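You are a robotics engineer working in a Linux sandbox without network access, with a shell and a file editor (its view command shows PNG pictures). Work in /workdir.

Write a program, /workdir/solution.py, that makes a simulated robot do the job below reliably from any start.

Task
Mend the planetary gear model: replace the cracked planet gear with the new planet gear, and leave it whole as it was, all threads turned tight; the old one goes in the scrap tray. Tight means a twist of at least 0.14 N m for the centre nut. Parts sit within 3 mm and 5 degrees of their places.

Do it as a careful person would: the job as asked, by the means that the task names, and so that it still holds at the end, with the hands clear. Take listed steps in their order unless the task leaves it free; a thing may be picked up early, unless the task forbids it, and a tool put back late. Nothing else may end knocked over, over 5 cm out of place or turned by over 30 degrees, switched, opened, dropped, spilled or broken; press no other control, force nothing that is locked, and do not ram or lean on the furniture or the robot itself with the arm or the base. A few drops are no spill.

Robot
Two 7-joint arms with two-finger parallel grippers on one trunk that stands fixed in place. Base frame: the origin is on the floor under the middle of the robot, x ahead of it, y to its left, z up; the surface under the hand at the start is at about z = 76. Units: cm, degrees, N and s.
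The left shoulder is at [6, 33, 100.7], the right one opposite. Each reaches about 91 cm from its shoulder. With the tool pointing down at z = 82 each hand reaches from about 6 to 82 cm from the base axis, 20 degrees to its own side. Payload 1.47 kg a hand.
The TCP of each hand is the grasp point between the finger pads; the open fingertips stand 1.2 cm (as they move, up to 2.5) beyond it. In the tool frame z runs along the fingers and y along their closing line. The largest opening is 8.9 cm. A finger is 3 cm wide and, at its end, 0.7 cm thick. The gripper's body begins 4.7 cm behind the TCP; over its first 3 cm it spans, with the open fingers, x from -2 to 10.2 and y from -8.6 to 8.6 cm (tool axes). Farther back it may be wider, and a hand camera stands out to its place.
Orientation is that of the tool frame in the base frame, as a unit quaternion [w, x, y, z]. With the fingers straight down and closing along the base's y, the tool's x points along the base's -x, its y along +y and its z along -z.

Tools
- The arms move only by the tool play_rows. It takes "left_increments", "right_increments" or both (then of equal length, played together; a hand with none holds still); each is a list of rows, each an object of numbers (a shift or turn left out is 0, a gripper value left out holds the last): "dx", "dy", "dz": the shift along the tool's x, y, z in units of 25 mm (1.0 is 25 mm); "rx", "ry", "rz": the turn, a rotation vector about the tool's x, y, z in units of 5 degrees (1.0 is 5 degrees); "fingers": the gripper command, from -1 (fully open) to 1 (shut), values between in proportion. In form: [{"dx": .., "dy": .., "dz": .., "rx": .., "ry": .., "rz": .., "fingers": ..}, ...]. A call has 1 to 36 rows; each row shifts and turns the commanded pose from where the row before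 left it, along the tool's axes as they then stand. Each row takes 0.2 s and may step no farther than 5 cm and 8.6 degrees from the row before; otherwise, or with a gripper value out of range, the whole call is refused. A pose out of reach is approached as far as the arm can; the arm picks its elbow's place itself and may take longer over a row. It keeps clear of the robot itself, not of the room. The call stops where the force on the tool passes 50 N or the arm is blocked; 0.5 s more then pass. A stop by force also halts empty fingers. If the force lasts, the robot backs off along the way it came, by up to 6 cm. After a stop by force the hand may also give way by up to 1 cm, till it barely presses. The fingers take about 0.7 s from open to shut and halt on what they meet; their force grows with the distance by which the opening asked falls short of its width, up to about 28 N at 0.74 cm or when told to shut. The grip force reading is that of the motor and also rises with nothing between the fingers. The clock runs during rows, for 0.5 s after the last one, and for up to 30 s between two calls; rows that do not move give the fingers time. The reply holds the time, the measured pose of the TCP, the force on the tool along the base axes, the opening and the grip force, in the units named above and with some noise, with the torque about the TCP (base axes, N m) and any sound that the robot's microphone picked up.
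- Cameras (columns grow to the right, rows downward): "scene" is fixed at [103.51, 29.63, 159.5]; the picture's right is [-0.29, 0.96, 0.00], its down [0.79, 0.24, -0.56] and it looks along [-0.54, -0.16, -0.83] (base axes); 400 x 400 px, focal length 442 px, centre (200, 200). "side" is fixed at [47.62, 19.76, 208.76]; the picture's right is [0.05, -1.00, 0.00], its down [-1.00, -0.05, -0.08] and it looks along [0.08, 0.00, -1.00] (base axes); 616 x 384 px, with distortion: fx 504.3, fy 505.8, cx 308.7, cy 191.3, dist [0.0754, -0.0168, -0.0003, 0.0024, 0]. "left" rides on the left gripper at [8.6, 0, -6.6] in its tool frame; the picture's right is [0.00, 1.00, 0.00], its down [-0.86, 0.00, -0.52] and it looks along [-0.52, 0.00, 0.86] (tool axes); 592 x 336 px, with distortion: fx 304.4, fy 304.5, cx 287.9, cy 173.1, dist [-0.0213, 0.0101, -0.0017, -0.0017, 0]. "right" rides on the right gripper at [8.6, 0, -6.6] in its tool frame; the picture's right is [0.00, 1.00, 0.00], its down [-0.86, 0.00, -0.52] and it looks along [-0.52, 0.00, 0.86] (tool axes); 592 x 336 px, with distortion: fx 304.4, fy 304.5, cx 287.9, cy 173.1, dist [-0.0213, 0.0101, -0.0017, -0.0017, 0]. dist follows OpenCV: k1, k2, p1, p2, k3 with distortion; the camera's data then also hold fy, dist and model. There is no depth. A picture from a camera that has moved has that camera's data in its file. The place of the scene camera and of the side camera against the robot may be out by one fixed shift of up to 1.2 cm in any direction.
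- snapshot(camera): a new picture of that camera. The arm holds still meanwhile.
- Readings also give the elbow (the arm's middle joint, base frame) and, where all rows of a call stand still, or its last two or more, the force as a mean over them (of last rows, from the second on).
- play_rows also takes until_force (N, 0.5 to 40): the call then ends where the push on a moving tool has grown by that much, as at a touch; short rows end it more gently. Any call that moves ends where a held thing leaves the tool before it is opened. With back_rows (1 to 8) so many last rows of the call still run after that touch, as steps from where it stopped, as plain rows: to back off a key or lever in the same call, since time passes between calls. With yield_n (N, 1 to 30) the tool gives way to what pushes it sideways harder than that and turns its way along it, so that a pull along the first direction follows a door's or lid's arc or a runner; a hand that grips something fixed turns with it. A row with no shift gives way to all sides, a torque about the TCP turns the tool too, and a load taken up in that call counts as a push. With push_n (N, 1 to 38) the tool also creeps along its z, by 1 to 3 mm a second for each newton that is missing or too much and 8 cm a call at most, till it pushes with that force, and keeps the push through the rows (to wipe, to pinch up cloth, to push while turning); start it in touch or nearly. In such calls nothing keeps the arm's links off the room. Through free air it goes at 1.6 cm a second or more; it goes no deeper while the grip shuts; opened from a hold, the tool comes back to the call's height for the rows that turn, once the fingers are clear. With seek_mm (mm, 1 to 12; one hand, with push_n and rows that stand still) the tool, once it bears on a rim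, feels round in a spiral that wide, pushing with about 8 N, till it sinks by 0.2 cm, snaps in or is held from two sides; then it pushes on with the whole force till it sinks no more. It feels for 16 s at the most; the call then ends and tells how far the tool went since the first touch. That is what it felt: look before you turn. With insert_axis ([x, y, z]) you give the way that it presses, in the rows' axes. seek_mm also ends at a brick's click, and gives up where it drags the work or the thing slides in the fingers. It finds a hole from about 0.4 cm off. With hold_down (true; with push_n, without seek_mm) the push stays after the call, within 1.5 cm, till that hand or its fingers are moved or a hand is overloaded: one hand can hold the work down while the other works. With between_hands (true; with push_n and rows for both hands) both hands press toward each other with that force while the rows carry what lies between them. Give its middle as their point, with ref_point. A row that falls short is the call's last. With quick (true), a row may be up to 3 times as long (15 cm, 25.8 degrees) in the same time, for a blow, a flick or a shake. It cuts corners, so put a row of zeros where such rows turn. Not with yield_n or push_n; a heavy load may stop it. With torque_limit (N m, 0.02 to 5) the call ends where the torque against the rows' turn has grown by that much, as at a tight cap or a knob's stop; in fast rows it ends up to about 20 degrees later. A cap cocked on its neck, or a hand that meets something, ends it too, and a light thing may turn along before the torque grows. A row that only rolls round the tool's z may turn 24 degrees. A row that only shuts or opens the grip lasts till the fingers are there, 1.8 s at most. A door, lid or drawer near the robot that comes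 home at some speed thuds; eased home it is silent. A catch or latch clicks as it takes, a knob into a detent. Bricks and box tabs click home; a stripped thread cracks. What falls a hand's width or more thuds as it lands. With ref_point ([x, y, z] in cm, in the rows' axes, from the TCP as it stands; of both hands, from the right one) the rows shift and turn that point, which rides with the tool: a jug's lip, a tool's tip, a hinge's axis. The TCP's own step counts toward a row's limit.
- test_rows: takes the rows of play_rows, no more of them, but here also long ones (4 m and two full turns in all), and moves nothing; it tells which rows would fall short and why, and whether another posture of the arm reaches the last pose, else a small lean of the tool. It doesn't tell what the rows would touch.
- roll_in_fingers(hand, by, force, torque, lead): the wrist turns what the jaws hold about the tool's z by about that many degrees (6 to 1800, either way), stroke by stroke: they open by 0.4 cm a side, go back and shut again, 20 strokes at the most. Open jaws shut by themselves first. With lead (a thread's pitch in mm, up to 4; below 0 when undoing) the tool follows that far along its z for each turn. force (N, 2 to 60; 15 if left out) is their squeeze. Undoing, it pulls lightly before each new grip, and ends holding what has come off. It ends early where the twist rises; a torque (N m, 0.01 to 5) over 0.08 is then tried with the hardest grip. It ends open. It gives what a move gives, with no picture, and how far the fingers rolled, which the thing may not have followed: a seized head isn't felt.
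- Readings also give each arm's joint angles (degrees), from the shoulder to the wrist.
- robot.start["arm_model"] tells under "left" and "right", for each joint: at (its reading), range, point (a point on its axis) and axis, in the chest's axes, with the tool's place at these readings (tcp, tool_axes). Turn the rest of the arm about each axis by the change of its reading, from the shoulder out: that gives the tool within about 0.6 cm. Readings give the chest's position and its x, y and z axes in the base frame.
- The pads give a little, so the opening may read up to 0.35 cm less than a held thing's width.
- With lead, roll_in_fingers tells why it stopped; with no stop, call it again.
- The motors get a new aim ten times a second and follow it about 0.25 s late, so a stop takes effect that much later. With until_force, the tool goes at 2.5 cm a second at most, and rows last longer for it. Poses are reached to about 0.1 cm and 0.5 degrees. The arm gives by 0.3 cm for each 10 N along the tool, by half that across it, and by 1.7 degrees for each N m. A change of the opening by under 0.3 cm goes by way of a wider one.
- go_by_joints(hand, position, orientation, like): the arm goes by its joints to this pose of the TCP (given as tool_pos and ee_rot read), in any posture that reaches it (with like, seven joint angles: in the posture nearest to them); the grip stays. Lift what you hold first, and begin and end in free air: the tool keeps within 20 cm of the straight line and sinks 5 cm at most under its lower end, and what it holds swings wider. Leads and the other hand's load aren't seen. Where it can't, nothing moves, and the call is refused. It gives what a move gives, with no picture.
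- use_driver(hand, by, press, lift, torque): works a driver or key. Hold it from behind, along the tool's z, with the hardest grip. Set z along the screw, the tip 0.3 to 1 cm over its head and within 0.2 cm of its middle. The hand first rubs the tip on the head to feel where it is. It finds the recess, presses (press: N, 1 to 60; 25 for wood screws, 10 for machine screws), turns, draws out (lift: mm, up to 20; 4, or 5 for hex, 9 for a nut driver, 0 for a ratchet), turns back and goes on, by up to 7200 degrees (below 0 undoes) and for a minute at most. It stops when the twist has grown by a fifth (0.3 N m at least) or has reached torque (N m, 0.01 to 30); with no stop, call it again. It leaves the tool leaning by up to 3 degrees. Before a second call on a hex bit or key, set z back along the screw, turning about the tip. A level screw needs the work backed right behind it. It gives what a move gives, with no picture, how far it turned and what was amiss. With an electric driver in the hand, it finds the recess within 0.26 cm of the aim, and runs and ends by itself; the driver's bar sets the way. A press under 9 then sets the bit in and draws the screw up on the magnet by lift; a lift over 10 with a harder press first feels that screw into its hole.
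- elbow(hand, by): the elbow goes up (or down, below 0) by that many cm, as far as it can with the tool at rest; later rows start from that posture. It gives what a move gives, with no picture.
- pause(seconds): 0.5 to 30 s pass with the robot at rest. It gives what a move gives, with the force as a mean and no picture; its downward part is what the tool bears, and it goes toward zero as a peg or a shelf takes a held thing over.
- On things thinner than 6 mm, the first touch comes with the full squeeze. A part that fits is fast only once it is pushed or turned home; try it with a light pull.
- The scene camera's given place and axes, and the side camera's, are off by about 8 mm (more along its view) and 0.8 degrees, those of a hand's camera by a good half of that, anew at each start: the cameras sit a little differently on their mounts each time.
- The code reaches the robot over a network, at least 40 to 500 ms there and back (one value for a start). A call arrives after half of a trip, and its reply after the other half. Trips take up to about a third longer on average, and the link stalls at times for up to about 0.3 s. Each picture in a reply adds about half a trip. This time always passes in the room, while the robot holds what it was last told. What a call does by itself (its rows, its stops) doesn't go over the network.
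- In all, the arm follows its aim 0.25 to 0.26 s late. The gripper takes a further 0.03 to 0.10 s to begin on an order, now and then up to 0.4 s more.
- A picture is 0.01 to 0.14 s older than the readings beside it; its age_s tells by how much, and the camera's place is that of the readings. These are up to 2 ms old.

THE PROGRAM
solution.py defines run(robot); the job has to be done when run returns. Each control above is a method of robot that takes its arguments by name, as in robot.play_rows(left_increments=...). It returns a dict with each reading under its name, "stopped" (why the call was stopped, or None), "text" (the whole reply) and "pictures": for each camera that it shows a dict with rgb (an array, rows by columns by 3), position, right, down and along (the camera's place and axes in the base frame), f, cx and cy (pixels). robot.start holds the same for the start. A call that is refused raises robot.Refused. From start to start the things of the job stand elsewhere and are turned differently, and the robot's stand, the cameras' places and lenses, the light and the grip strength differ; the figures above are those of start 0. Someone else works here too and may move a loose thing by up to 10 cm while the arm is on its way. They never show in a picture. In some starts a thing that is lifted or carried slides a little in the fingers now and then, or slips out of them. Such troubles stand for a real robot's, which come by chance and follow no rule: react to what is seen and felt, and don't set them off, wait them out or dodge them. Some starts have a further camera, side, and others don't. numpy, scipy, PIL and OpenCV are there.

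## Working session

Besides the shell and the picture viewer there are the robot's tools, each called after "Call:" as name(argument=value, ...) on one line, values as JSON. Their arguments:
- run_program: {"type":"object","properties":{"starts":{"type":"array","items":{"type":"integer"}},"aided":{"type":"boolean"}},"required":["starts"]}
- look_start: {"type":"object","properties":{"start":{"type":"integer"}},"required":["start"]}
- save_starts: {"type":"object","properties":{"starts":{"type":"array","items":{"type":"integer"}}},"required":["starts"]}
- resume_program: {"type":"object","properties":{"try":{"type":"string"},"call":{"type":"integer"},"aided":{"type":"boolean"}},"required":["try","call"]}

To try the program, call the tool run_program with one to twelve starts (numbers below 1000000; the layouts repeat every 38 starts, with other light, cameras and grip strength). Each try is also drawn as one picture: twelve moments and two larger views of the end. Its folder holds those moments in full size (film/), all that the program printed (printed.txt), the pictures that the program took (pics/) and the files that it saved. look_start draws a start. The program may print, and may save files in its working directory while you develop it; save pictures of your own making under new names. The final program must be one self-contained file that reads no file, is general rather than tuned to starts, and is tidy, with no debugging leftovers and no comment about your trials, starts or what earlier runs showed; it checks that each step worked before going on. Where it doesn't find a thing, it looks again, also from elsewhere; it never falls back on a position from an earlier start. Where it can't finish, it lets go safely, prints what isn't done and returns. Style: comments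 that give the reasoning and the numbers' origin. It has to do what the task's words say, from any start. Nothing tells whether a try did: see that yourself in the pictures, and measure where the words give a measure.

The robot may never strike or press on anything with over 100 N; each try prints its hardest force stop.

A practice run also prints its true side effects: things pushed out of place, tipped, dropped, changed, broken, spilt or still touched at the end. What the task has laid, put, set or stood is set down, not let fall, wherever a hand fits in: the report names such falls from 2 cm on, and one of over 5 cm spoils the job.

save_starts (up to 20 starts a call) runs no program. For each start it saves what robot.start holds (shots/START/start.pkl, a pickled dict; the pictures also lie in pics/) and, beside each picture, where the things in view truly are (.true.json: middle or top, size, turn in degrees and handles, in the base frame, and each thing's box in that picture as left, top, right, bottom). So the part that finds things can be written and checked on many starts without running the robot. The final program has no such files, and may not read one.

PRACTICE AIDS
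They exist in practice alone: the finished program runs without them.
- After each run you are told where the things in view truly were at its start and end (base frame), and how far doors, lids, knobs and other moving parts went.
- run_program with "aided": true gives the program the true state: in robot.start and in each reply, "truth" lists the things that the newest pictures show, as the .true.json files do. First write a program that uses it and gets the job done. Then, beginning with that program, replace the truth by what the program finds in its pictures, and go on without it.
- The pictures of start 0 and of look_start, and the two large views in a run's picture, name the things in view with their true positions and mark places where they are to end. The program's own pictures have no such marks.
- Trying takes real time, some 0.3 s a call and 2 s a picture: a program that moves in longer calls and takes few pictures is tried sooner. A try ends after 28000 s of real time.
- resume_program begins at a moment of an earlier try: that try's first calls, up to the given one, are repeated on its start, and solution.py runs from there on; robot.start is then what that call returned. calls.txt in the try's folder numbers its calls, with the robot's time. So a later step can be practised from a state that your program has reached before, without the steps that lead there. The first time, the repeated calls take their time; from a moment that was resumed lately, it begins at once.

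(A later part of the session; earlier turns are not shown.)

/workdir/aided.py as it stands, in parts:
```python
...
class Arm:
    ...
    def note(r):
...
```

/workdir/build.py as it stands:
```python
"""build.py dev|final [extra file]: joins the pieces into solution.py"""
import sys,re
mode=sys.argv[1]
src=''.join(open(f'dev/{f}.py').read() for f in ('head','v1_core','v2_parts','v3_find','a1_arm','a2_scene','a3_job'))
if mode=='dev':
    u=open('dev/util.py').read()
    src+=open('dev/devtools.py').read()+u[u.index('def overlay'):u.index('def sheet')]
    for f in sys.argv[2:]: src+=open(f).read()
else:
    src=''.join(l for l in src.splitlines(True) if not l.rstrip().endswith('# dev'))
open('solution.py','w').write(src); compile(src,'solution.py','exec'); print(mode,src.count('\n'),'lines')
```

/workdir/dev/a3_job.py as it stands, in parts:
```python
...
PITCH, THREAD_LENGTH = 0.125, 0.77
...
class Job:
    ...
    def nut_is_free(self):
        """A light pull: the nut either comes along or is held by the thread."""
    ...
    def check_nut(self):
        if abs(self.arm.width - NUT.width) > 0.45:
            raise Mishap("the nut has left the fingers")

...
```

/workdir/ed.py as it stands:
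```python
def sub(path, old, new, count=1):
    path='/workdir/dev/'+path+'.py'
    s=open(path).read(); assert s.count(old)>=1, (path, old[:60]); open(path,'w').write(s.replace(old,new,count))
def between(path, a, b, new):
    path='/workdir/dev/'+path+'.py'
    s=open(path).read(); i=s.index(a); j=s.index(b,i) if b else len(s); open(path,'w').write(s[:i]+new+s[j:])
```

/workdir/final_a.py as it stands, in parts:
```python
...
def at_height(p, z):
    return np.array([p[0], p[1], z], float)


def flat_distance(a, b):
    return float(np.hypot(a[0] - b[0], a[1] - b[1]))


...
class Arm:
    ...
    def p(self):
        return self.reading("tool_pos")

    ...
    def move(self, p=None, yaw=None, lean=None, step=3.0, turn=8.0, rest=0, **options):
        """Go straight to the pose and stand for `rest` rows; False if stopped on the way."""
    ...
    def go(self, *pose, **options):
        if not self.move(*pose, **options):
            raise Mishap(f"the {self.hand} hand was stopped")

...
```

```bash
cd /workdir && grep -n "def nut_is_free" -A45 dev/a3_job.py
```

```text
494:    def nut_is_free(self):
495-        """A light pull: the nut either comes along or is held by the thread."""
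496-        arm, low, before = self.arm, self.arm.aim, self.arm.p[2]
497-        # Coming off the post's end takes a side load away, which also stops the hand, but higher up.
498-        free = arm.move(low + 0.5 * UP, step=0.1, until_force=3) or arm.p[2] - before > 0.25
499-        note("   pull", free, "stopped", bool(arm.reply["stopped"]), "gain", round(arm.p[2] - before, 2), "over aim", round(arm.p[2] - low[2], 2), "side", round(flat_distance(arm.p, low), 2))  # dev
500-        self.check_nut()
501-        arm.go(low)
502-        return free
503-
504-    def check_nut(self):
505-        if abs(self.arm.width - NUT.width) > 0.45:
506-            raise Mishap("the nut has left the fingers")
507-
508-    def unscrew(self, body):
509-        """Undo the gripped nut until it is free. Returns its body, still in the fingers."""
510-        arm = self.arm
511-        grasp = body.seen_from(Body(None, arm.aim, tool_axes(arm.yaw)))
512-        free_at = arm.aim[2] + THREAD_LENGTH - (body.p[2] - self.model.seat(NUT).p[2])
513-        self.nut_tight = False
514-        self.turn_nut(arm.yaw + 40, turn=4)
515-        for _ in range(12):
516-            self.turn_nut(arm.middle_yaw(body.p) + arm.ROLL)
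517-            if arm.aim[2] > free_at - 2 * PITCH and self.nut_is_free():
518-                return grasp.carried_by(arm.tool)
519-            self.regrip_nut(1)
520-        raise Mishap("the nut does not come off")
521-
522-    def screw_on(self, part):
523-        arm, scene = self.arm, self.scene
524-        self.slip_on(part, part.seat + THREAD_LENGTH + 0.05)
525-        end = arm.middle_yaw(self.model.axis) - arm.ROLL
526-        for _ in range(3):
527-            self.push_down(arm.aim[2] - 0.2)
528-            self.turn_nut(max(arm.yaw - 90, end), turn=15)
529-            free = self.nut_is_free()
530-            if not free:
531-                break
532-        note("   nut height", (self.held_body().p - self.model.seat(NUT).p).round(2))  # dev
533-        # Three quarter turns take it down by 0.1 cm at the most.
534-        if self.held_body().p[2] < self.model.seat(NUT).p[2] + THREAD_LENGTH - 0.45:
535-            # After a fall it may be upside down, and that way round it slides over the thread.
536-            scene.grasp = scene.grasp.turned_over()
537-            scene.fallen.add(NUT)
538-            raise Mishap("the nut is upside down")
539-        if free:
```

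```bash
cd /workdir && sed -n 430,600p dev/a3_job.py
```

```text
                    # The sun may have jumped a tooth, which shows only in its hexagon, half a flat on.
                    state = self.model.state
                    state[Model.SUN] += 30 * np.sign((self.as_found - state)[Model.SUN])
                raise Mishap(f"the {part.name} does not go on")

    def mount(self, part):
        arm, model = self.arm, self.model
        self.slip_on(part, part.seat)
        rolled = arm.yaw - arm.middle_yaw(model.axis)
        turn = np.clip((self.as_found - model.state)[Model.SUN], -arm.ROLL - rolled, arm.ROLL - rolled)
        if part is CRANK and abs(turn) > 1.5:
            # Turning the crank back to where it stood brings all the gears back with it.
            # It goes 3.5 degrees beyond and returns, to take up its play on the hexagon.
            yaw = arm.yaw + turn
            for beyond in (3.5 * np.sign(turn), 0):
                arm.go(None, yaw + beyond, turn=2, rest=2, torque_limit=0.15)
            model.state += Model.TRAIN * turn / Model.TRAIN[Model.SUN]
        self.release()

    def remesh(self, part, body, lift):
        """Turn a gear that rests on other teeth, step by step, until it goes down between them."""
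        arm = self.arm
        if part is SUN_GEAR:
            # Closing on the hexagon turns the sun to the angle that it ought to have.
            body = Body(SUN, body.p, self.model.state[3] + self.model.state[Model.SUN])
        self.close_on(body, self.grip_pose(part, body), part.width)
        start, yaw = arm.aim, arm.yaw
        for turn in sorted(range(-12, 13, 3), key=abs):
            arm.go(start + 0.15 * UP, yaw + turn, rest=1)
            short = self.push_down(start[2] - lift - 0.15)
            note("   remesh", turn, round(short, 2))  # dev
            if short < 0.4:
                break
        arm.open_to(part.width + SLACK)
        self.scene.rise()

    # -- the nut -----------------------------------------------------------

    def turn_nut(self, yaw, turn=23.0, **options):
        """Turn the gripped nut to this yaw, pressing on it and following the thread."""
        arm, start, before = self.arm, self.arm.aim, self.arm.yaw
        arm.go(start - PRESS * UP, step=0.25)
        through = arm.move(arm.aim + PITCH * (yaw - before) / 360 * UP, yaw, turn=turn, **options)
        note("   turned", round(before), round(arm.yaw), "w", arm.width, "F", arm.reading("force"), "M", arm.reading("moment")[2], "dp", (arm.p - start).round(2))  # dev
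        arm.go(start + PITCH * (arm.yaw - before) / 360 * UP, step=0.25)
        self.check_nut()
        return through

    def regrip_nut(self, direction):
        """Open, turn back by whole flats as far as the wrist allows, and grip again.

        Returns the torque sensor's reading with the fingers open.
        """
        arm, axis = self.arm, self.model.axis
        limit = arm.middle_yaw(axis) - direction * arm.ROLL
        yaw = limit + direction * ((direction * (arm.yaw - limit)) % 60)
        arm.open_to(NUT.width + SLACK)
        arm.go(at_height(axis, arm.aim[2]), yaw, (0, 0), turn=23)
        arm.settle()
        zero = arm.twist(1)
        arm.open_to(0)
        self.check_nut()
        return zero

    def nut_is_free(self):
        """A light pull: the nut either comes along or is held by the thread."""
        arm, low, before = self.arm, self.arm.aim, self.arm.p[2]
        # Coming off the post's end takes a side load away, which also stops the hand, but higher up.
        free = arm.move(low + 0.5 * UP, step=0.1, until_force=3) or arm.p[2] - before > 0.25
        note("   pull", free, "stopped", bool(arm.reply["stopped"]), "gain", round(arm.p[2] - before, 2), "over aim", round(arm.p[2] - low[2], 2), "side", round(flat_distance(arm.p, low), 2))  # dev
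        self.check_nut()
        arm.go(low)
        return free

    def check_nut(self):
        if abs(self.arm.width - NUT.width) > 0.45:
            raise Mishap("the nut has left the fingers")

    def unscrew(self, body):
        """Undo the gripped nut until it is free. Returns its body, still in the fingers."""
        arm = self.arm
        grasp = body.seen_from(Body(None, arm.aim, tool_axes(arm.yaw)))
        free_at = arm.aim[2] + THREAD_LENGTH - (body.p[2] - self.model.seat(NUT).p[2])
        self.nut_tight = False
        self.turn_nut(arm.yaw + 40, turn=4)
        for _ in range(12):
            self.turn_nut(arm.middle_yaw(body.p) + arm.ROLL)
            if arm.aim[2] > free_at - 2 * PITCH and self.nut_is_free():
                return grasp.carried_by(arm.tool)
            self.regrip_nut(1)
        raise Mishap("the nut does not come off")

    def screw_on(self, part):
        arm, scene = self.arm, self.scene
        self.slip_on(part, part.seat + THREAD_LENGTH + 0.05)
        end = arm.middle_yaw(self.model.axis) - arm.ROLL
        for _ in range(3):
            self.push_down(arm.aim[2] - 0.2)
            self.turn_nut(max(arm.yaw - 90, end), turn=15)
            free = self.nut_is_free()
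            if not free:
                break
        note("   nut height", (self.held_body().p - self.model.seat(NUT).p).round(2))  # dev
        # Three quarter turns take it down by 0.1 cm at the most.
        if self.held_body().p[2] < self.model.seat(NUT).p[2] + THREAD_LENGTH - 0.45:
            # After a fall it may be upside down, and that way round it slides over the thread.
            scene.grasp = scene.grasp.turned_over()
            scene.fallen.add(NUT)
            raise Mishap("the nut is upside down")
        if free:
            raise Mishap("the nut's thread does not catch")
        scene.held, scene.loose[NUT] = None, self.model.seat(NUT)
        self.run_down()

    def run_down(self):
        """Screw the nut down its thread, stroke by stroke, and tighten it."""
        arm = self.arm
        end = arm.middle_yaw(self.model.axis) - arm.ROLL
        zeros = []
        for stroke in range(16):
            if stroke > 1:
                # The board follows the grip, so this also takes it back to where it stood.
                self.model.state[:2] += np.clip((self.as_found - self.model.state)[:2], -0.07, 0.07)
            zeros.append(self.regrip_nut(-1))
            # One call of 36 rows at 7 degrees; from 0.1 N m the hand then stops 10 degrees short of tight.
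            limit = np.clip(0.1 + np.mean(zeros) - arm.twist(2), 0.05, 0.15)
            if self.turn_nut(max(arm.yaw - 240, end + 45), turn=7, torque_limit=float(limit)):
                continue
            if self.tighten(np.mean(zeros)):
                arm.open_to(NUT.width + SLACK)
                self.scene.rise()
                return
        raise Mishap("the nut does not come tight")

    def tighten(self, zero):
        """Turn on in small steps, feeling the twist; False if it does not build up."""
        arm, start = self.arm, self.arm.aim
        arm.go(start - PRESS * UP, step=0.25)
        twists = [0.0]
        for _ in range(28):
            arm.go(None, arm.yaw - (1.0 if max(twists) > 0.15 else 2.0))
            twists.append(arm.twist(2) - zero)
            if twists[-1] > TIGHT:
                twists[-1] = arm.twist(4) - zero
            note("   twist", round(arm.yaw, 1), round(twists[-1], 3))  # dev
            if twists[-1] > TIGHT or (len(twists) > 12 and max(twists) < 0.1):
                break
        arm.go(start, step=0.25)
        self.nut_tight = max(twists[-1], np.mean(twists[-5:]) + 0.05) > TIGHT
        return self.nut_tight

    # -- the steps ---------------------------------------------------------

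    def back_off(self):
        """After a mishap: keep a part that is still held, else open; then go straight up."""
        arm, scene = self.arm, self.scene
        arm.play([{}] * 3)
        if scene.held and arm.is_empty:
            scene.fallen.add(scene.held)
            scene.loose[scene.held], scene.held = self.held_body(), None
        if scene.held:
            self.draw_off()
        else:
            arm.open_to(max(arm.width + 0.8, 4))
            scene.rise()

    def let_go(self):
        """Put down whatever is held, in a free place or else right below, and take the hand away."""
        arm, scene = self.arm, self.scene
        with suppress(Mishap, Unfinished):
            self.back_off()
```

```bash
cd /workdir && cat dev/a1_arm.py
```

```text
# ---------------------------------------------------------------------------
# One arm
# ---------------------------------------------------------------------------

class Mishap(Exception):
    """A move went otherwise than planned; its step is begun again."""


class Unfinished(Exception):
    """A step cannot be done."""


def tool_axes(yaw, lean=(0, 0)):
    """Fingers down, turned by yaw (0: camera towards the robot), tipped by a level rotation."""
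    return rot_vec([lean[0], lean[1], 0]) @ rot_z(yaw) @ np.diag([-1.0, 1.0, -1.0])


def yaw_and_lean(R):
    axis = np.cross([0, 0, -1], R[:, 2])
    size = np.linalg.norm(axis)
    lean = axis[:2] * np.degrees(np.arctan2(size, -R[2, 2])) / max(size, 1e-9)
    return bearing(-(rot_vec([-lean[0], -lean[1], 0]) @ R)[:, 0]), lean


def lean_towards(direction, angle):
    """The lean that swings the fingertips out along this bearing."""
    return angle * unit(direction - 90)[:2]


class Arm:
    """Moves one hand. Its aim is a position, a lean and a yaw that counts whole turns."""
    # From the arm model: shoulder to wrist when stretched, and the wrist's place in the tool frame.
    STRETCH, WRIST_ASIDE, WRIST_BEHIND = 64.9, 7.6, 24.7
    # The last joint goes to 175 degrees either way; the rest is margin.
    ROLL = 160

    def __init__(self, robot, hand):
        self.robot, self.hand, self.reply = robot, hand, robot.start
        self.side = 1 if hand == "left" else -1
        self.shoulder = np.add(robot.start["chest position"],
                               robot.start["arm_model"][hand]["point"][0])
        self.resync()

    def reading(self, name):
        return np.array(self.reply[f"{self.hand}_{name}"], float)

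    @property
    def p(self):
        return self.reading("tool_pos")

    @property
    def R(self):
        return Rotation.from_quat(np.roll(self.reading("ee_rot"), -1)).as_matrix()

    @property
    def tool(self):
        return Body(None, self.p, self.R)

    @property
    def width(self):
        return float(self.reading("grip_width"))

    @property
    def is_empty(self):
        """With the fingers told to shut: they are closer than the thinnest part allows."""
        return self.width < 0.45

    @property
    def stray(self):
        """How far the first joint is from the plain posture, in which it points at the hand."""
        return abs(self.reading("joint angles")[0] + self.side * self.azimuth(self.p))

    def azimuth(self, p):
        return bearing(np.subtract(p, self.shoulder))

    def middle_yaw(self, p):
        """The yaw at p with the last joint at zero: the camera is then on the far side."""
        return self.azimuth(p) + 180 * self.side

    def reaches(self, p, R):
        """Whether the stretched arm has 1 cm to spare with the TCP at this pose."""
        x, y, z = (p - self.shoulder) @ R
        return np.hypot(np.hypot(x, y) - self.WRIST_ASIDE, z - self.WRIST_BEHIND) < self.STRETCH - 1

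    def lean_to_reach(self, p):
        """The least outward lean that brings p into reach, up to 40 degrees."""
        return next((angle for angle in range(0, 40, 2)
                     if self.reaches(p, tool_axes(0, lean_towards(self.azimuth(p), angle)))), 40)

    def resync(self):
        """Take the measured pose for the aim; the last joint tells which turn the yaw is in."""
        yaw, self.lean = yaw_and_lean(self.R)
        rough = self.middle_yaw(self.p) + self.side * self.reading("joint angles")[6]
        self.aim, self.yaw = self.p, rough + wrap(yaw - rough)

    def call(self, control, **arguments):
        try:
            self.reply = getattr(self.robot, control)(**arguments)
        except self.robot.Refused as refusal:
            self.resync()
            raise Mishap(f"the robot refused a move ({refusal})") from refusal

    def play(self, rows, **options):
        """Play the rows; False if they ended early."""
        for first in range(0, len(rows), 36):
            self.call("play_rows", **{f"{self.hand}_increments": rows[first:first + 36]}, **options)
            if self.reply["stopped"] or any("out of reach" in key for key in self.reply):
                dev_stop(self)  # dev
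                return False
        return True

    def rows_to(self, p, yaw, lean, step, turn):
        angle = abs(yaw - self.yaw) + np.linalg.norm(lean - self.lean)
        count = int(np.ceil(max(np.linalg.norm(p - self.aim) / step, angle / turn, 1)))
        rows, before = [], tool_axes(self.yaw, self.lean)
        for share in np.arange(1, count + 1) / count:
            after = tool_axes(self.yaw + share * (yaw - self.yaw),
                              self.lean + share * (lean - self.lean))
            shift = before.T @ (p - self.aim) / count / 2.5
            spin = Rotation.from_matrix(before.T @ after).as_rotvec(degrees=True) / 5
            rows.append(dict(zip(("dx", "dy", "dz", "rx", "ry", "rz"), map(float, [*shift, *spin]))))
            before = after
        return rows

    def move(self, p=None, yaw=None, lean=None, step=3.0, turn=8.0, rest=0, **options):
        """Go straight to the pose and stand for `rest` rows; False if stopped on the way."""
        p = self.aim if p is None else np.array(p, float)
        yaw = self.yaw if yaw is None else float(yaw)
        lean = self.lean if lean is None else np.array(lean, float)
        if self.play(self.rows_to(p, yaw, lean, step, turn) + [{}] * rest, **options):
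            self.aim, self.yaw, self.lean = p, yaw, lean
            return True
        start, way = self.aim, p - self.aim
        self.resync()
        if "row's line" in self.reply["text"] and way.any():
            # After a touch the robot's own aim stays on the line of the rows.
            self.aim = start + way * ((self.p - start) @ way) / (way @ way)
        return False

    def go(self, *pose, **options):
        if not self.move(*pose, **options):
            raise Mishap(f"the {self.hand} hand was stopped")

    def follow(self, poses):
        """Go through the poses (p, yaw, lean) without a halt; False if something is touched."""
        rows = []
        for pose in poses:
            rows += self.rows_to(*pose, step=2.5, turn=8.0)
            self.aim, self.yaw, self.lean = pose
        through = self.play(rows, until_force=4)
        if not through:
            self.resync()
        return through

    def settle(self):
        """Trim the command until the hand is within 0.025 cm of its aim; it sticks up to 0.15 off."""
        for _ in range(6):
            aim, miss = self.aim, self.aim - self.p
            if np.hypot(miss[0], miss[1]) < 0.025 and abs(miss[2]) < 0.08:
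                break
            self.aim = aim - 0.7 * np.clip(miss, -0.2, 0.2)
            self.go(aim, rest=1)
        note("   settled", _, (self.p - self.aim).round(2))  # dev

    def open_to(self, width):
        self.play([{"fingers": float(np.clip(1 - 2 * width / 8.9, -1, 1))}])

    def twist(self, readings):
        """Mean torque on the hand about the vertical; one reading is noisy by 0.025 N m."""
        values = []
        for _ in range(readings):
            self.play([{}, {}])
            values.append(self.reading("moment")[2])
        return float(np.mean(values))

    def unwind(self, p):
        """Go by the joints to the plain posture, with the elbow over the line to the hand."""
        turn = Rotation.from_matrix(tool_axes(self.middle_yaw(p)))
        self.call("go_by_joints", hand=self.hand, position=[float(v) for v in p],
                  orientation=np.roll(turn.as_quat(), 1).tolist(),
                  like=[-self.side * self.azimuth(p), 0, 0, 100, 0, 90, 0])
        self.resync()
```

```bash
cd /workdir && grep -n -B22 -A14 "gain 0.0 over aim 0.28" runs/044_start313/log.txt | cut -c1-220
```

```text
249-  look 59 t 722.6 [ 51.   22.8 109.1] yaw 167 lean [ -6. -24.] w 8.91 J [-18 -25  26 127  16  52 -12] stray 31
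250-  look 60 t 725.8 [53.  25.2 91.4] yaw 167 lean [0. 0.] w 8.91 J [-21   6  31 120  -4  55  -1] stray 30
251-   confirm centre nut [53.01 25.2  76.03] 14.9 tilt 0.0 share 0.93 colour 0.81
252-   pose cost 28
253-   pose cost 28
254-   settled 4 [-0.01 -0.01  0.03]
255-grip [53.   25.18 78.76] 195 [ 0. -0.] w 2.6 2.58 F [-0.6 -0.2 -0.1]
256-  look 61 t 738.7 [53.  25.2 78.8] yaw 195 lean [ 0. -0.] w 2.58 J [-18  20  28 126 -16  37  36] stray 27
257-   grasp [-0.03  0.02  2.73] share 0.9 tilt 0.0 off axis 
258-   pose cost 51
259-   carry 16.0 79 [ 4  6  7 10 13 14]
260-  look 62 t 750.3 [66.8 16.1 89.4] yaw 274 lean [-0.  0.] w 2.58 J [  4  37  16  79 -10  66 115] stray 11
261-   slide px 0.39 share 0.78 w 2.58
262-   model [ 66.74  16.1   76.03 -89.41   0.07  -0.28  60.57  60.95] [0.87 0.98 0.8  0.81 0.82 0.62 0.6  0.9  0.89 0.7  0.89]
263-   pose cost 51
264-   settled 5 [-0.04 -0.01  0.06]
265-   stage centre nut 0 [0. 0. 0.] short 0.39 off(tool) [0.09 0.01] F [ 0.1 -0.4  1. ]
266-   settled 3 [-0.02  0.01  0.05]
267-   stage centre nut 0 [0. 0. 0.] short 0.43 off(tool) [ 0.02 -0.01] F [ 0.1 -0.6 -0.5]
268-   settled 5 [-0.02  0.08 -0.06]
269-   stage centre nut 0 [0.   0.06 0.  ] short 0.09 off(tool) [ 0.1  -0.04] F [ 0.7 -0.5 -1.5]
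270-   turned 274 184 w 2.58 F [-6.8  1.3 13. ] M -0.02 dp [-0.07  0.06  0.25]
271:   pull True stopped False gain 0.0 over aim 0.28 side 0.08
272-   turned 184 94 w 2.58 F [-8.2  3.  14.1] M 0.03 dp [-0.04  0.07  0.42]
273-   pull True stopped False gain 0.0 over aim 0.46 side 0.07
274-   turned 94 4 w 2.58 F [-5.8  3.6 16.9] M 0.03 dp [-0.03  0.05  0.61]
275-   pull True stopped False gain 0.0 over aim 0.65 side 0.06
276-   nut height [0.01 0.16 0.62]
277-MISHAP screwing the nut on the nut's thread does not catch
278-   free centre nut False [ 0.05  0.09 -0.29]
279-MISHAP screwing the nut on the centre nut binds on its shaft
280-   straighten [ -22.4   50.4   60.8   76.1  -43.2   78.  -138. ]
281-  look 63 t 829.0 [ 58.   18.8 109.1] yaw 165 lean [ -7. -24.] w 8.88 J [ 10  -7   5 113   0  49   0] stray 5
282-  look 64 t 832.3 [66.7 16.5 90.8] yaw 165 lean [0. 0.] w 8.88 J [12 34  5 79 -3 67  2] stray 3
283-   model [ 66.66  16.3   76.03 -89.47  -0.09  -0.39  59.59  60.99] [0.75 0.87 0.79 0.96 0.57 0.72 0.2  0.89 0.9  0.59 0.88]
284-   confirm centre nut [66.66 16.29 85.61] 0.9 tilt 1.1 share 0.74 colour 0.82
285-   pose cost 56
```

```bash
cd /workdir && cp -r dev dev_bak8 && python - <<'E'
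from ed import *
between('a3_job','    def nut_is_free(self):','    def check_nut(self):','''    def nut_is_free(self):
        """A light pull: the nut either comes along or is held by the thread."""
        arm, low, before = self.arm, self.arm.aim, self.arm.p[2]
        arm.move(at_height(low, max(low[2], before) + 0.5), step=0.1, until_force=3)
        # The stop alone does not tell, as a side load that falls away at the post's end sets it off too.
        # A thread gives by much less than its pitch.
        free = arm.p[2] - before > PITCH
        note("   pull", free, "stopped", bool(arm.reply["stopped"]), "gain", round(arm.p[2] - before, 2), "over aim", round(arm.p[2] - low[2], 2), "side", round(flat_distance(arm.p, low), 2))  # dev
        self.check_nut()
        arm.go(low)
        return free

''')
E
grep -n "^PITCH\|PITCH,\|PITCH =" dev/*.py; grep -n "def nut_is_free" -A18 dev/a3_job.py; cat ed.py
```

```text
dev/a3_job.py:9:PITCH, THREAD_LENGTH = 0.125, 0.77
494:    def nut_is_free(self):
495-        """A light pull: the nut either comes along or is held by the thread."""
496-        arm, low, before = self.arm, self.arm.aim, self.arm.p[2]
497-        arm.move(at_height(low, max(low[2], before) + 0.5), step=0.1, until_force=3)
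498-        # The stop alone does not tell, as a side load that falls away at the post's end sets it off too.
499-        # A thread gives by much less than its pitch.
500-        free = arm.p[2] - before > PITCH
501-        note("   pull", free, "stopped", bool(arm.reply["stopped"]), "gain", round(arm.p[2] - before, 2), "over aim", round(arm.p[2] - low[2], 2), "side", round(flat_distance(arm.p, low), 2))  # dev
502-        self.check_nut()
503-        arm.go(low)
504-        return free
505-
506-    def check_nut(self):
507-        if abs(self.arm.width - NUT.width) > 0.45:
508-            raise Mishap("the nut has left the fingers")
509-
510-    def unscrew(self, body):
511-        """Undo the gripped nut until it is free. Returns its body, still in the fingers."""
512-        arm = self.arm
def sub(path, old, new, count=1):
    path='/workdir/dev/'+path+'.py'
    s=open(path).read(); assert s.count(old)>=1, (path, old[:60]); open(path,'w').write(s.replace(old,new,count))
def between(path, a, b, new):
    path='/workdir/dev/'+path+'.py'
    s=open(path).read(); i=s.index(a); j=s.index(b,i) if b else len(s); open(path,'w').write(s[:i]+new+s[j:])
```

```bash
cd /workdir && python - <<'E'
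from ed import *
sub('a3_job','''        # The stop alone does not tell, as a side load that falls away at the post's end sets it off too.
        # A thread gives by much less than its pitch.
        free = arm.p[2] - before > PITCH
''','''        # The stop does not tell: a side load that falls away at the post's end sets it off too.
        # The height does, as a nut that is still on its thread cannot rise by even one pitch.
        free = arm.p[2] - before > 1.4 * PITCH
''')
E
python build.py final && wc -l solution.py && awk 'length>108' solution.py | wc -l && sed -n 1,520p solution.py
```

```text
final 2057 lines
2057 solution.py
0
"""Replace the cracked planet gear of the planetary gear model.

Nut, collar, crank and spider come off the post and are laid on bare table. The
cracked gear goes into the scrap tray, the new one onto its pin, the four parts go
back in reverse order, and the nut is tightened by its twist. A fresh look checks
each step, which is begun again if a part has slid, fallen or been moved.

The left hand does the job and its camera does all the looking. Every thing is
found by matching a solid model of it with the edges in a picture. Lengths are
in cm and angles in degrees. The sizes of the parts were measured on the model.
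"""
from contextlib import suppress
from dataclasses import dataclass
from itertools import product

import cv2
import numpy as np
from scipy.spatial.transform import Rotation

NOMINAL_TABLE = 76.0  # as the task gives it; the survey measures it


# ---------------------------------------------------------------------------
# Small geometry helpers
# ---------------------------------------------------------------------------

def rot_z(deg):
    c, s = np.cos(np.radians(deg)), np.sin(np.radians(deg))
    return np.array([[c, -s, 0.0], [s, c, 0.0], [0.0, 0.0, 1.0]])


def rot_vec(deg):
    return Rotation.from_rotvec(deg, degrees=True).as_matrix()


def unit(deg):
    return rot_z(deg)[:, 0]


def wrap(angle, period=360.0):
    return (angle + period / 2) % period - period / 2


def bearing(v):
    return float(np.degrees(np.arctan2(v[1], v[0])))


def at_height(p, z):
    return np.array([p[0], p[1], z], float)


def flat_distance(a, b):
    return float(np.hypot(a[0] - b[0], a[1] - b[1]))


# ---------------------------------------------------------------------------
# Solid models: every part is a few upright prisms
# ---------------------------------------------------------------------------

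def circle(radius, x=0.0, y=0.0, corners=48):
    a = np.linspace(0, 2 * np.pi, corners, endpoint=False)
    return np.c_[x + radius * np.cos(a), y + radius * np.sin(a)]


def box(x0, x1, y0, y1):
    return np.array([[x0, y0], [x1, y0], [x1, y1], [x0, y1]], float)


def rounded_box(x, y, radius):
    corner = circle(radius, corners=24)
    return corner + np.sign(turned(corner, 1)) * [x - radius, y - radius]


def turned(outline, deg):
    return outline @ rot_z(deg)[:2, :2].T


def star(count, profile):
    """Outline of `count` teeth, one on +x; profile: (radius, half width), root first."""
    half = np.array(profile, float)
    tooth = np.vstack([half * [1, -1], half[::-1]])
    return np.vstack([turned(tooth, 360 * k / count) for k in range(count)])


class Shape:
    """A union of prisms (outline, bottom, top) less holes of the same form.

    Marks (outline, height) are changes of colour on a level face.
    Keeps a voxel grid, to tell what the part hides, and sample points along
    its outlines, which are matched with the edges in a picture.
    """
    VOXEL = 0.05

    def __init__(self, prisms, holes=(), marks=(), spacing=0.12):
        corners = np.vstack([outline for outline, _, _ in prisms])
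        self.low = np.append(corners.min(0), min(p[1] for p in prisms)) - 0.2
        self.high = np.append(corners.max(0), max(p[2] for p in prisms)) + 0.2
        self.middle = (self.low + self.high) / 2
        self.radius = float(np.linalg.norm(corners, axis=1).max())
        self.height = float(max(p[2] for p in prisms))
        self.grid = np.zeros(np.ceil((self.high - self.low) / self.VOXEL).astype(int), bool)
        for group, filled in ((prisms, True), (holes, False)):
            for outline, z0, z1 in group:
                mask = np.zeros(self.grid.shape[:2], np.uint8)
                cells = ((outline - self.low[:2]) / self.VOXEL - 0.5)[:, ::-1]
                cv2.fillPoly(mask, [np.round(cells * 16).astype(np.int32)], 1, shift=4)
                if filled:
                    mask = cv2.erode(mask, np.ones((3, 3), np.uint8))
                k0, k1 = np.round((np.array([z0, z1]) - self.low[2]) / self.VOXEL).astype(int)
                self.grid[mask > 0, max(k0, 0):k1] = filled
        top_cell = self.grid.shape[2] - self.grid[:, :, ::-1].argmax(2)
        self.tops = np.where(self.grid.any(2), self.low[2] + top_cell * self.VOXEL, -np.inf)
        self.cloud = self.low + (4 * np.argwhere(self.grid[::4, ::4, ::4]) + 0.5) * self.VOXEL
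        self.walls = [self._wall(*p, spacing, 1) for p in prisms]
        self.walls += [self._wall(*p, spacing, -1) for p in holes]
        self.marks = [self._wall(outline, z, z, spacing, 1) for outline, z in marks]

    @staticmethod
    def _wall(outline, z0, z1, spacing, side):
        closed = np.vstack([outline, outline[:1]])
        length = np.r_[0, np.cumsum(np.linalg.norm(np.diff(closed, axis=0), axis=1))]
        count = max(24, int(length[-1] / spacing))
        s = (np.arange(count) + 0.5) * length[-1] / count
        xy = np.c_[np.interp(s, length, closed[:, 0]), np.interp(s, length, closed[:, 1])]
        along = np.diff(closed, axis=0)[np.searchsorted(length, s) - 1]
        along = np.c_[along / np.linalg.norm(along, axis=1)[:, None], np.zeros(count)]
        return xy, along, side * np.cross(along, [0, 0, 1]), z0, z1

    def _cells(self, points):
        cells = np.floor((points - self.low) / self.VOXEL).astype(int)
        return tuple(np.moveaxis(np.clip(cells, 0, np.array(self.grid.shape) - 1), -1, 0))

    def contains(self, points):
        return self.grid[self._cells(points)]

    def top_over(self, points):
        """Height of the part's top over or under each point; minus infinity beside it."""
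        return self.tops[self._cells(points)[:2]]

    def hides(self, points, eye):
        """Whether the part lies between each point and the eye (part frame)."""
        rays = eye - points
        rays /= np.linalg.norm(rays, axis=1)[:, None]
        safe = np.where(np.abs(rays) < 1e-6, 1e-6, rays)
        ends = np.stack([(self.low - points) / safe, (self.high - points) / safe])
        enter = np.maximum(ends.min(0).max(1), 0.1)
        leave = np.minimum(ends.max(0).min(1), np.linalg.norm(eye - points, axis=1))
        hidden = np.zeros(len(points), bool)
        crossing = leave > enter
        if crossing.any():
            steps = int(np.clip((leave - enter).max() / 0.1, 2, 60))
            t = np.linspace(enter[crossing], leave[crossing], steps).T[..., None]
            hidden[crossing] = self.contains(
                points[crossing, None] + t * rays[crossing, None]).any(1)
        return hidden

    def edges(self, eye):
        """Points, tangents and kinds of the edges that may show from `eye` (part frame).

        Kind 0 is a silhouette, kind 1 a crease between two faces in view.
        """
        points, tangents, kinds = [], [], []
        for xy, along, outward, z0, z1 in self.walls:
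            facing = ((eye[:2] - xy) * outward[:, :2]).sum(1) > 0
            for z, up in ((z0, -1), (z1, 1)):
                rim = np.c_[xy, np.full(len(xy), z)]
                face_seen = (eye[2] - z) * up > 0
                # A rim is no edge where another prism carries the face on, or has cut it off.
                keep = ((facing | face_seen)
                        & ~self.contains(rim + 0.07 * outward - [0, 0, 0.07 * up])
                        & self.contains(rim - 0.12 * outward - [0, 0, 0.07 * up]))
                joined = self.contains(rim + 0.1 * outward + [0, 0, 0.07 * up])
                points.append(rim[keep])
                tangents.append(along[keep])
                kinds.append(((facing & face_seen) | joined)[keep])
            heights = np.arange(z0 + 0.12, z1 - 0.1, 0.15)
            for i in np.flatnonzero(facing != np.roll(facing, 1)):
                if along[i] @ along[i - 1] > 0.9:
                    line = np.c_[np.tile((xy[i] + xy[i - 1]) / 2, (len(heights), 1)), heights]
                    line = line[~self.contains(line + 0.1 * outward[i])
                                & self.contains(line - 0.12 * outward[i])]
                    points.append(line)
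                    tangents.append(np.tile([0, 0, 1.0], (len(line), 1)))
                    kinds.append(np.zeros(len(line), bool))
        for xy, along, _, z, _ in self.marks:
            points.append(np.c_[xy, np.full(len(xy), z)])
            tangents.append(along)
            kinds.append(np.zeros(len(xy), bool))
        return np.vstack(points), np.vstack(tangents), np.concatenate(kinds)


class Body:
    """A shape at a pose; without a shape, just a frame."""

    def __init__(self, shape, p, R):
        self.shape, self.p = shape, np.array(p, float)
        self.R = rot_z(R) if np.isscalar(R) else R

    @property
    def yaw(self):
        return bearing(self.R[:, 0])

    @property
    def tilt(self):
        return float(np.degrees(np.arccos(np.clip(self.R[2, 2], -1, 1))))

    @property
    def cloud(self):
        return self.to_base(self.shape.cloud)

    def to_base(self, points):
        return np.asarray(points) @ self.R.T + self.p

    def to_local(self, points):
        return (np.asarray(points) - self.p) @ self.R

    def seen_from(self, frame):
        return Body(self.shape, frame.to_local(self.p), frame.R.T @ self.R)

    def carried_by(self, frame):
        return Body(self.shape, frame.to_base(self.p), frame.R @ self.R)

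    def moved(self, change):
        """Shifted by change[:3] and turned about its origin by the rotation vector change[3:]."""
        return Body(self.shape, self.p + change[:3], rot_vec(change[3:]) @ self.R)

    def turned_over(self):
        return Body(self.shape, self.to_base([0, 0, self.shape.height]), self.R * [1, -1, -1])

    def contains(self, points):
        return self.shape.contains(self.to_local(points))

    def top_over(self, points):
        return self.p[2] + self.shape.top_over((points - self.p) @ rot_z(self.yaw))

    def hides(self, points, eye):
        return self.shape.hides(self.to_local(points), self.to_local(eye))


# ---------------------------------------------------------------------------
# Pictures and edge fitting
# ---------------------------------------------------------------------------

RED, ORANGE, CREAM, YELLOW, GREEN, BLUE = 5, 15, 42, 50, 145, 230  # degrees on the colour wheel


def camera_pose(picture):
    axes = np.array([picture["right"], picture["down"], picture["along"]], float).T
    return Body(None, picture["position"], Rotation.from_matrix(axes).as_matrix())


class View:
    """A picture with its camera; `mount` corrects the given camera pose (cm, degrees)."""

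    def __init__(self, picture, camera, mount):
        self.rgb = np.ascontiguousarray(picture["rgb"][..., :3], np.float32)
        self.smooth = cv2.GaussianBlur(self.rgb, (0, 0), 0.7)
        self.size = np.array(self.rgb.shape[1::-1])
        self.focal = np.array([picture["f"], picture.get("fy", picture["f"])], float)
        self.centre = np.array([picture["cx"], picture["cy"]], float)
        self.dist = np.array(picture.get("dist", np.zeros(5)), float)
        self.camera, self.tool, self.in_hand = camera, None, []
        self.set_mount(mount)

    def set_mount(self, mount):
        self.p, self.R = self.camera.to_base(mount[:3]), self.camera.R @ rot_vec(mount[3:])

    def project(self, points):
        local = (np.asarray(points) - self.p) @ self.R
        depth = np.maximum(local[..., 2], 1e-3)
        x, y = np.clip(local[..., 0] / depth, -2, 2), np.clip(local[..., 1] / depth, -2, 2)
        k1, k2, p1, p2, k3 = self.dist
        r2 = x * x + y * y
        gain = 1 + r2 * (k1 + r2 * (k2 + r2 * k3))
        return np.stack([x * gain + 2 * p1 * x * y + p2 * (r2 + 2 * x * x),
                         y * gain + p1 * (r2 + 2 * y * y) + 2 * p2 * x * y],
                        -1) * self.focal + self.centre

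    def on_plane(self, pixels, z):
        """Where the pixels' rays meet the level plane at height z."""
        pixels = np.asarray(pixels, float)
        matrix = np.array([[self.focal[0], 0, self.centre[0]],
                           [0, self.focal[1], self.centre[1]], [0, 0, 1]])
        xy = cv2.undistortPoints(pixels.reshape(-1, 1, 2), matrix, self.dist).reshape(-1, 2)
        rays = np.c_[xy, np.ones(len(xy))] @ self.R.T
        reach = (z - self.p[2]) / np.minimum(rays[:, 2], -1e-3)
        return (self.p + rays * reach[:, None]).reshape(*pixels.shape[:-1], 3)

    def in_frame(self, pixels, margin=3):
        return ((pixels > margin) & (pixels < self.size - 1 - margin)).all(-1)

    def sample(self, image, pixels):
        """Bilinear values of `image` at an array (a, b, 2) of pixels."""
        pixels = pixels.astype(np.float32)
        return cv2.remap(image, pixels[..., 0], pixels[..., 1], cv2.INTER_LINEAR,
                         borderMode=cv2.BORDER_REPLICATE)

    def likeness(self, hue):
        """For each pixel, 0 to 1: whether it has this hue, or with None, whether it is pale."""
        total = self.smooth.sum(2)
        # The brightest third is grey table, which gives the colour of the light.
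        white = np.median(self.smooth[total >= np.percentile(total, 67)], axis=0)
        r, g, b = np.moveaxis(self.smooth / white, 2, 0)
        light = r + g + b
        chroma = (r - (g + b) / 2 + 0.866j * (g - b)) / (light + 0.15)
        strength = np.abs(chroma)
        # Grey things stay under 0.03 in strength, cream is near 0.1, and bright colours are over 0.3.
        if hue is None:
            likeness = (0.3 - strength) / 0.1 * (light > 0.8)
        elif hue == CREAM:
            likeness = (strength - 0.03) / 0.04 * (strength < 0.25) * (light > 0.5)
        else:
            likeness = (strength - 0.07) / 0.1
        near = hue is None or np.abs(wrap(np.degrees(np.angle(chroma)) - hue)) < 30
        return (np.clip(likeness, 0, 1) * near).astype(np.float32)

    def from_above(self, image, centre, radius, cell):
        """The image laid on the level plane through `centre`: grid points, values, what is seen."""
        steps = np.arange(-round(radius / cell), round(radius / cell) + 1) * cell
        grid = np.stack(np.meshgrid(steps, steps, [0.0], indexing="ij"), -1)[:, :, 0] + centre
        pixels = self.project(grid)
        return grid, self.sample(image, pixels), self.in_frame(pixels)

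    def visible_edges(self, body, others):
        """The body's edge points (its own frame) in view, their normals in the picture, kinds."""
        local, tangents, kinds = body.shape.edges(body.to_local(self.p))
        points = body.to_base(local)
        pixels = self.project(points)
        step = self.project(points + 0.05 * tangents @ body.R.T) - pixels
        keep = self.in_frame(pixels) & (np.linalg.norm(step, axis=1) > 0.1)
        for other in [body, *others, *self.in_hand]:
            keep[keep] = ~other.hides(points[keep], self.p)
        normals = np.c_[step[keep, 1], -step[keep, 0]]
        return local[keep], normals / np.linalg.norm(normals, axis=1)[:, None], kinds[keep]

    def nearest_edges(self, pixels, normals, reach):
        """Offset (px) and contrast of the best edge within `reach` along each normal."""
        offsets = np.arange(-reach - 1.5, reach + 1.6, 0.5)
        line = pixels[:, None] + offsets[:, None] * normals[:, None]
        side = 0.7 * np.c_[-normals[:, 1], normals[:, 0]][:, None]
        colours = sum(self.sample(self.smooth, line + k * side) for k in (-1, 0, 1)) / 3
        slope = np.linalg.norm(colours[:, 4:] - colours[:, :-4], axis=2) / 2
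        before, here, after = slope[:, :-2], slope[:, 1:-1], slope[:, 2:]
        offsets = offsets[3:-3]
        peaks = (here >= before) & (here > after)
        score = peaks * np.sqrt(here) * np.exp(-0.5 * (offsets / reach) ** 2)
        best = np.arange(len(pixels)), score.argmax(1)
        curve = np.minimum((before - 2 * here + after)[best], -1e-6)
        shift = np.clip(0.25 * (before - after)[best] / curve, -0.25, 0.25)
        return offsets[best[1]] + shift, here[best] * peaks[best]


def fit_edges(views, scene, start, sigma, reaches=(4, 2.5, 2, 1.5)):
    """Fit parameters so that the bodies' edges lie on the pictures' edges.

    scene(x, view) gives the bodies to fit and those that only hide things.
    `sigma` says how far each parameter may be from `start`. Returns the
    parameters and, for each fitted body, the share of its silhouette found.
    """
    start, sigma = np.array(start, float), np.array(sigma, float)
    x = start.copy()
    for reach in reaches:
        matches = []
        for view in views:
            fitted, hiding = scene(x, view)
            matches.append([])
            for body in fitted:
                others = [b for b in fitted if b is not body] + hiding
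                local, normals, creases = view.visible_edges(body, others)
                if len(local) == 0:
                    matches[-1].append((local, normals, np.zeros(0), np.zeros(0), creases))
                    continue
                pixels = view.project(body.to_base(local))
                offset, contrast = view.nearest_edges(pixels, normals, reach)
                # Creases are rounded and catch highlights, so they count for less.
                weight = np.clip((contrast - 2) / 12, 0, 1) * np.where(creases, 0.3, 1)
                matches[-1].append((local, normals, (pixels * normals).sum(1) + offset,
                                    weight, creases))

        def misses(x):
            return [[(view.project(body.to_base(m[0])) * m[1]).sum(1) - m[2]
                     for body, m in zip(scene(x, view)[0], found)]
                    for view, found in zip(views, matches)]

        def flat(nested):
            return np.concatenate([item for group in nested for item in group])

        weights = flat([[m[3] for m in found] for found in matches])
        miss = flat(misses(x))
        jacobian = np.array([(flat(misses(x + 1e-3 * e)) - miss) / 1e-3
                             for e in np.eye(len(x))]).T
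        step = np.zeros(len(x))
        for _ in range(6):
            # Neighbouring samples err together, hence the 0.25; Cauchy weights drop outliers.
            w = 0.25 * weights / (1 + ((miss + jacobian @ step) / (0.3 * reach)) ** 2)
            step = -np.linalg.solve((jacobian.T * w) @ jacobian + np.diag(sigma ** -2),
                                    (jacobian.T * w) @ miss + (x - start) / sigma ** 2)
        x = x + step
    final = misses(x)
    shares = []
    for k in range(len(final[0])):
        hits = np.concatenate([((np.abs(f[k]) < 1.0) & (m[k][3] > 0.1))[~m[k][4]]
                               for f, m in zip(final, matches)])
        shares.append(hits.sum() / max(len(hits), 15))
    return x, shares


# ---------------------------------------------------------------------------
# The things of the job. A shape's origin is on its axis, at its underside;
# the parts that never leave the board have theirs on the table.
# ---------------------------------------------------------------------------

PIN_RADIUS = 3.375  # module 0.25 cm, (12 sun teeth + 15 planet teeth) / 2
PINS = [PIN_RADIUS * unit(120 * k)[:2] for k in range(3)]
BOARD_TOP, PLANET_SEAT, RING_TOP, PIN_TOP, HEXAGON_TOP, POST_TOP = 2.1, 2.9, 3.85, 6.5, 7.75, 10.1
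RING_RADIUS = 6.4
TRAY_FLOOR = 0.4

BOARD = Shape([(box(-10, 10, -9.6, 8.0), 0, BOARD_TOP)], spacing=0.4)
POST = Shape([(circle(0.39), HEXAGON_TOP, POST_TOP - 0.05)])
CARRIER = Shape([(circle(4.5, corners=96), 2.6, 2.72)]
                + [(circle(0.37, *xy), 2.72, PIN_TOP - 0.08) for xy in PINS])
SUN = Shape([(star(12, [(1.18, 0.2), (1.5, 0.16), (1.72, 0.06)]), PLANET_SEAT, 3.8),
             (circle(0.9), 3.8, 6.55), (circle(0.82, corners=6), 6.55, HEXAGON_TOP)])
GEAR = Shape([(star(15, [(1.56, 0.21), (1.85, 0.17), (2.1, 0.06)]), 0.05, 0.9),
              (circle(1.57), 0.9, 1.0), (circle(0.95), 1.0, 2.3)],
             [(circle(0.41), 0, 2.3)], spacing=0.08)
FINGER = Shape([(box(-1.6, 1.6, -0.05, 0.85), -0.1, 2.0), (box(-1.6, 1.6, -0.05, 1.6), 2.0, 5.0),
                (box(-1.9, 1.9, 0.3, 4.5), 4.2, 8.0)], spacing=1)


@dataclass(eq=False)
class Thing:
    name: str
    shape: Shape
    hue: object  # None for a grey thing
    period: float  # the turn after which it looks the same
    face: float  # height of its most telling outline


@dataclass(eq=False)
class Part(Thing):
    seat: float  # height of its underside in the model
    entries: tuple  # heights at which it has to slip over or between something
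    width: float  # between the pads
    tip: float = 0.2  # the fingertips stay this far over its underside
    grip_period: float = 15.0  # the hand's yaw is the part's plus a multiple of this
    grip_yaw: float = 0.0  # ... plus this
    off_centre: float = 0.0  # shift of the grip along the closing line
    room: float = 4.0  # radius around its middle that it takes up with the open fingers
    key: float = np.inf  # radius of the hexagon, pins or teeth that it has to line up with


def lobes():
    a = np.linspace(0, 2 * np.pi, 96, endpoint=False)
    return (1.355 + 0.095 * np.cos(6 * a))[:, None] * np.c_[np.cos(a), np.sin(a)]


RING = Thing("gear model", Shape(
    [(circle(RING_RADIUS, corners=120), BOARD_TOP, RING_TOP)]
    + [(circle(0.78, *(6.9 * unit(45 + 90 * k)[:2])), BOARD_TOP, 2.5) for k in range(4)],
    [(star(42, [(5.03, 0.31), (5.55, 0.12)]), 0, RING_TOP)]), BLUE, 180, RING_TOP)
TRAY = Thing("scrap tray", Shape(
    [(rounded_box(6.0, 5.0, 0.75), 2.75, 2.9), (rounded_box(5.75, 4.75, 0.6), 0, 2.75)],
    [(rounded_box(5.66, 4.66, 0.45), TRAY_FLOOR, 2.9)], spacing=0.25), RED, 180, 2.9)
NUT = Part("centre nut", Shape(
    [(lobes(), 0, 1.4)], [(circle(0.42), 0, 1.4)], [(circle(0.66), 1.4)], spacing=0.08),
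    BLUE, 60, 1.4, seat=8.9, entries=(POST_TOP,), width=2.6, grip_period=60)
COLLAR = Part("crank collar", Shape(
    [(circle(1.1), 0, 1.0)], [(circle(0.47), 0, 1.0)], spacing=0.08),
    GREEN, 15, 1.0, seat=7.78, entries=(POST_TOP,), width=2.2)
# The crank is held by its hub, with the arm running out between the fingers.
CRANK = Part("sun crank", Shape(
    [(circle(1.23), 0, 1.2), (box(0.9, 5.0, -0.7, 0.7), 0, 0.8), (circle(0.8, 5.0), 0, 3.4)],
    [(circle(0.9, corners=6), 0, 1.2)], spacing=0.1),
    RED, 360, 0.9, seat=6.57, entries=(POST_TOP, HEXAGON_TOP), width=2.46, grip_period=180,
    room=5.2, key=0.8)
# One pad bears on the end of a spider arm and the other between the two other arms.
SPIDER = Part("spider", Shape(
    [(circle(1.5), 0, 1.0)] + [(circle(0.95, *xy), 0, 1.0) for xy in PINS]
    + [(turned(box(1.2, 2.8, -0.65, 0.65), 120 * k), 0, 1.0) for k in range(3)],
    [(circle(0.95), 0, 1.0)] + [(circle(0.48, *xy), 0, 1.0) for xy in PINS], spacing=0.1),
    None, 120, 1.0, seat=5.2, entries=(HEXAGON_TOP, PIN_TOP + 0.05), width=5.94,
    grip_period=60, grip_yaw=30, off_centre=1.34, room=6.3, key=PIN_RADIUS)
# The sun stays on the post; if it has to be put back in mesh, it is taken by its hexagon.
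SUN_GEAR = Part("sun gear", SUN, YELLOW, 60, 3.8, seat=0, entries=(), width=1.42, tip=6.7, grip_period=60)
OLD_GEAR, NEW_GEAR = (
    Part(name, GEAR, hue, 24, 0.9, seat=PLANET_SEAT, entries=(PIN_TOP, RING_TOP + 0.05),
         width=1.88, tip=1.25, key=1.5)
    for name, hue in (("cracked planet gear", CREAM), ("new planet gear", ORANGE)))
TWO_FACED = (NUT, COLLAR, SPIDER)  # these look the same upside down


def fingertip(width):
    """How far the fingertips stand beyond the TCP; they swing out as the hand closes."""
    return float(np.interp(width, [3, 4, 5, 7, 8.9], [2.5, 2.41, 2.3, 1.88, 1.25]))


def finger_bodies(p, R, width):
    return [Body(FINGER, p + R @ [0, side * width / 2, fingertip(width)],
                 R @ np.diag([-side, side, -1.0])) for side in (1, -1)]


class Model:
    """The board with what is mounted on it.

    The state is x, y of the post, the table's height, the board's yaw, and against
    the board the angles of the carrier (its pin 0 bears the cracked gear), the
    planets, the sun with its crank, and the nut. The ring has 42 = 3 x 14 teeth and
    the sun 12 = 3 x 4, so the teeth of all three planets stand parallel.
    """
    CARRIER, PLANETS, SUN, NUT = 4, 5, 6, 7
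    # What one degree of the carrier does to the rest: 1 - 42/15 and 1 + 42/12.
    TRAIN = np.array([0, 0, 0, 0, 1, -1.8, 4.5, 0])

    def __init__(self):
        self.state = np.array([0, 0, NOMINAL_TABLE, 0, 0, 0, 0, 0], float)
        self.mounted = []
        self.play = 0.0  # the mounted crank's angle against the sun; its hexagon is 0.14 cm oversize
```

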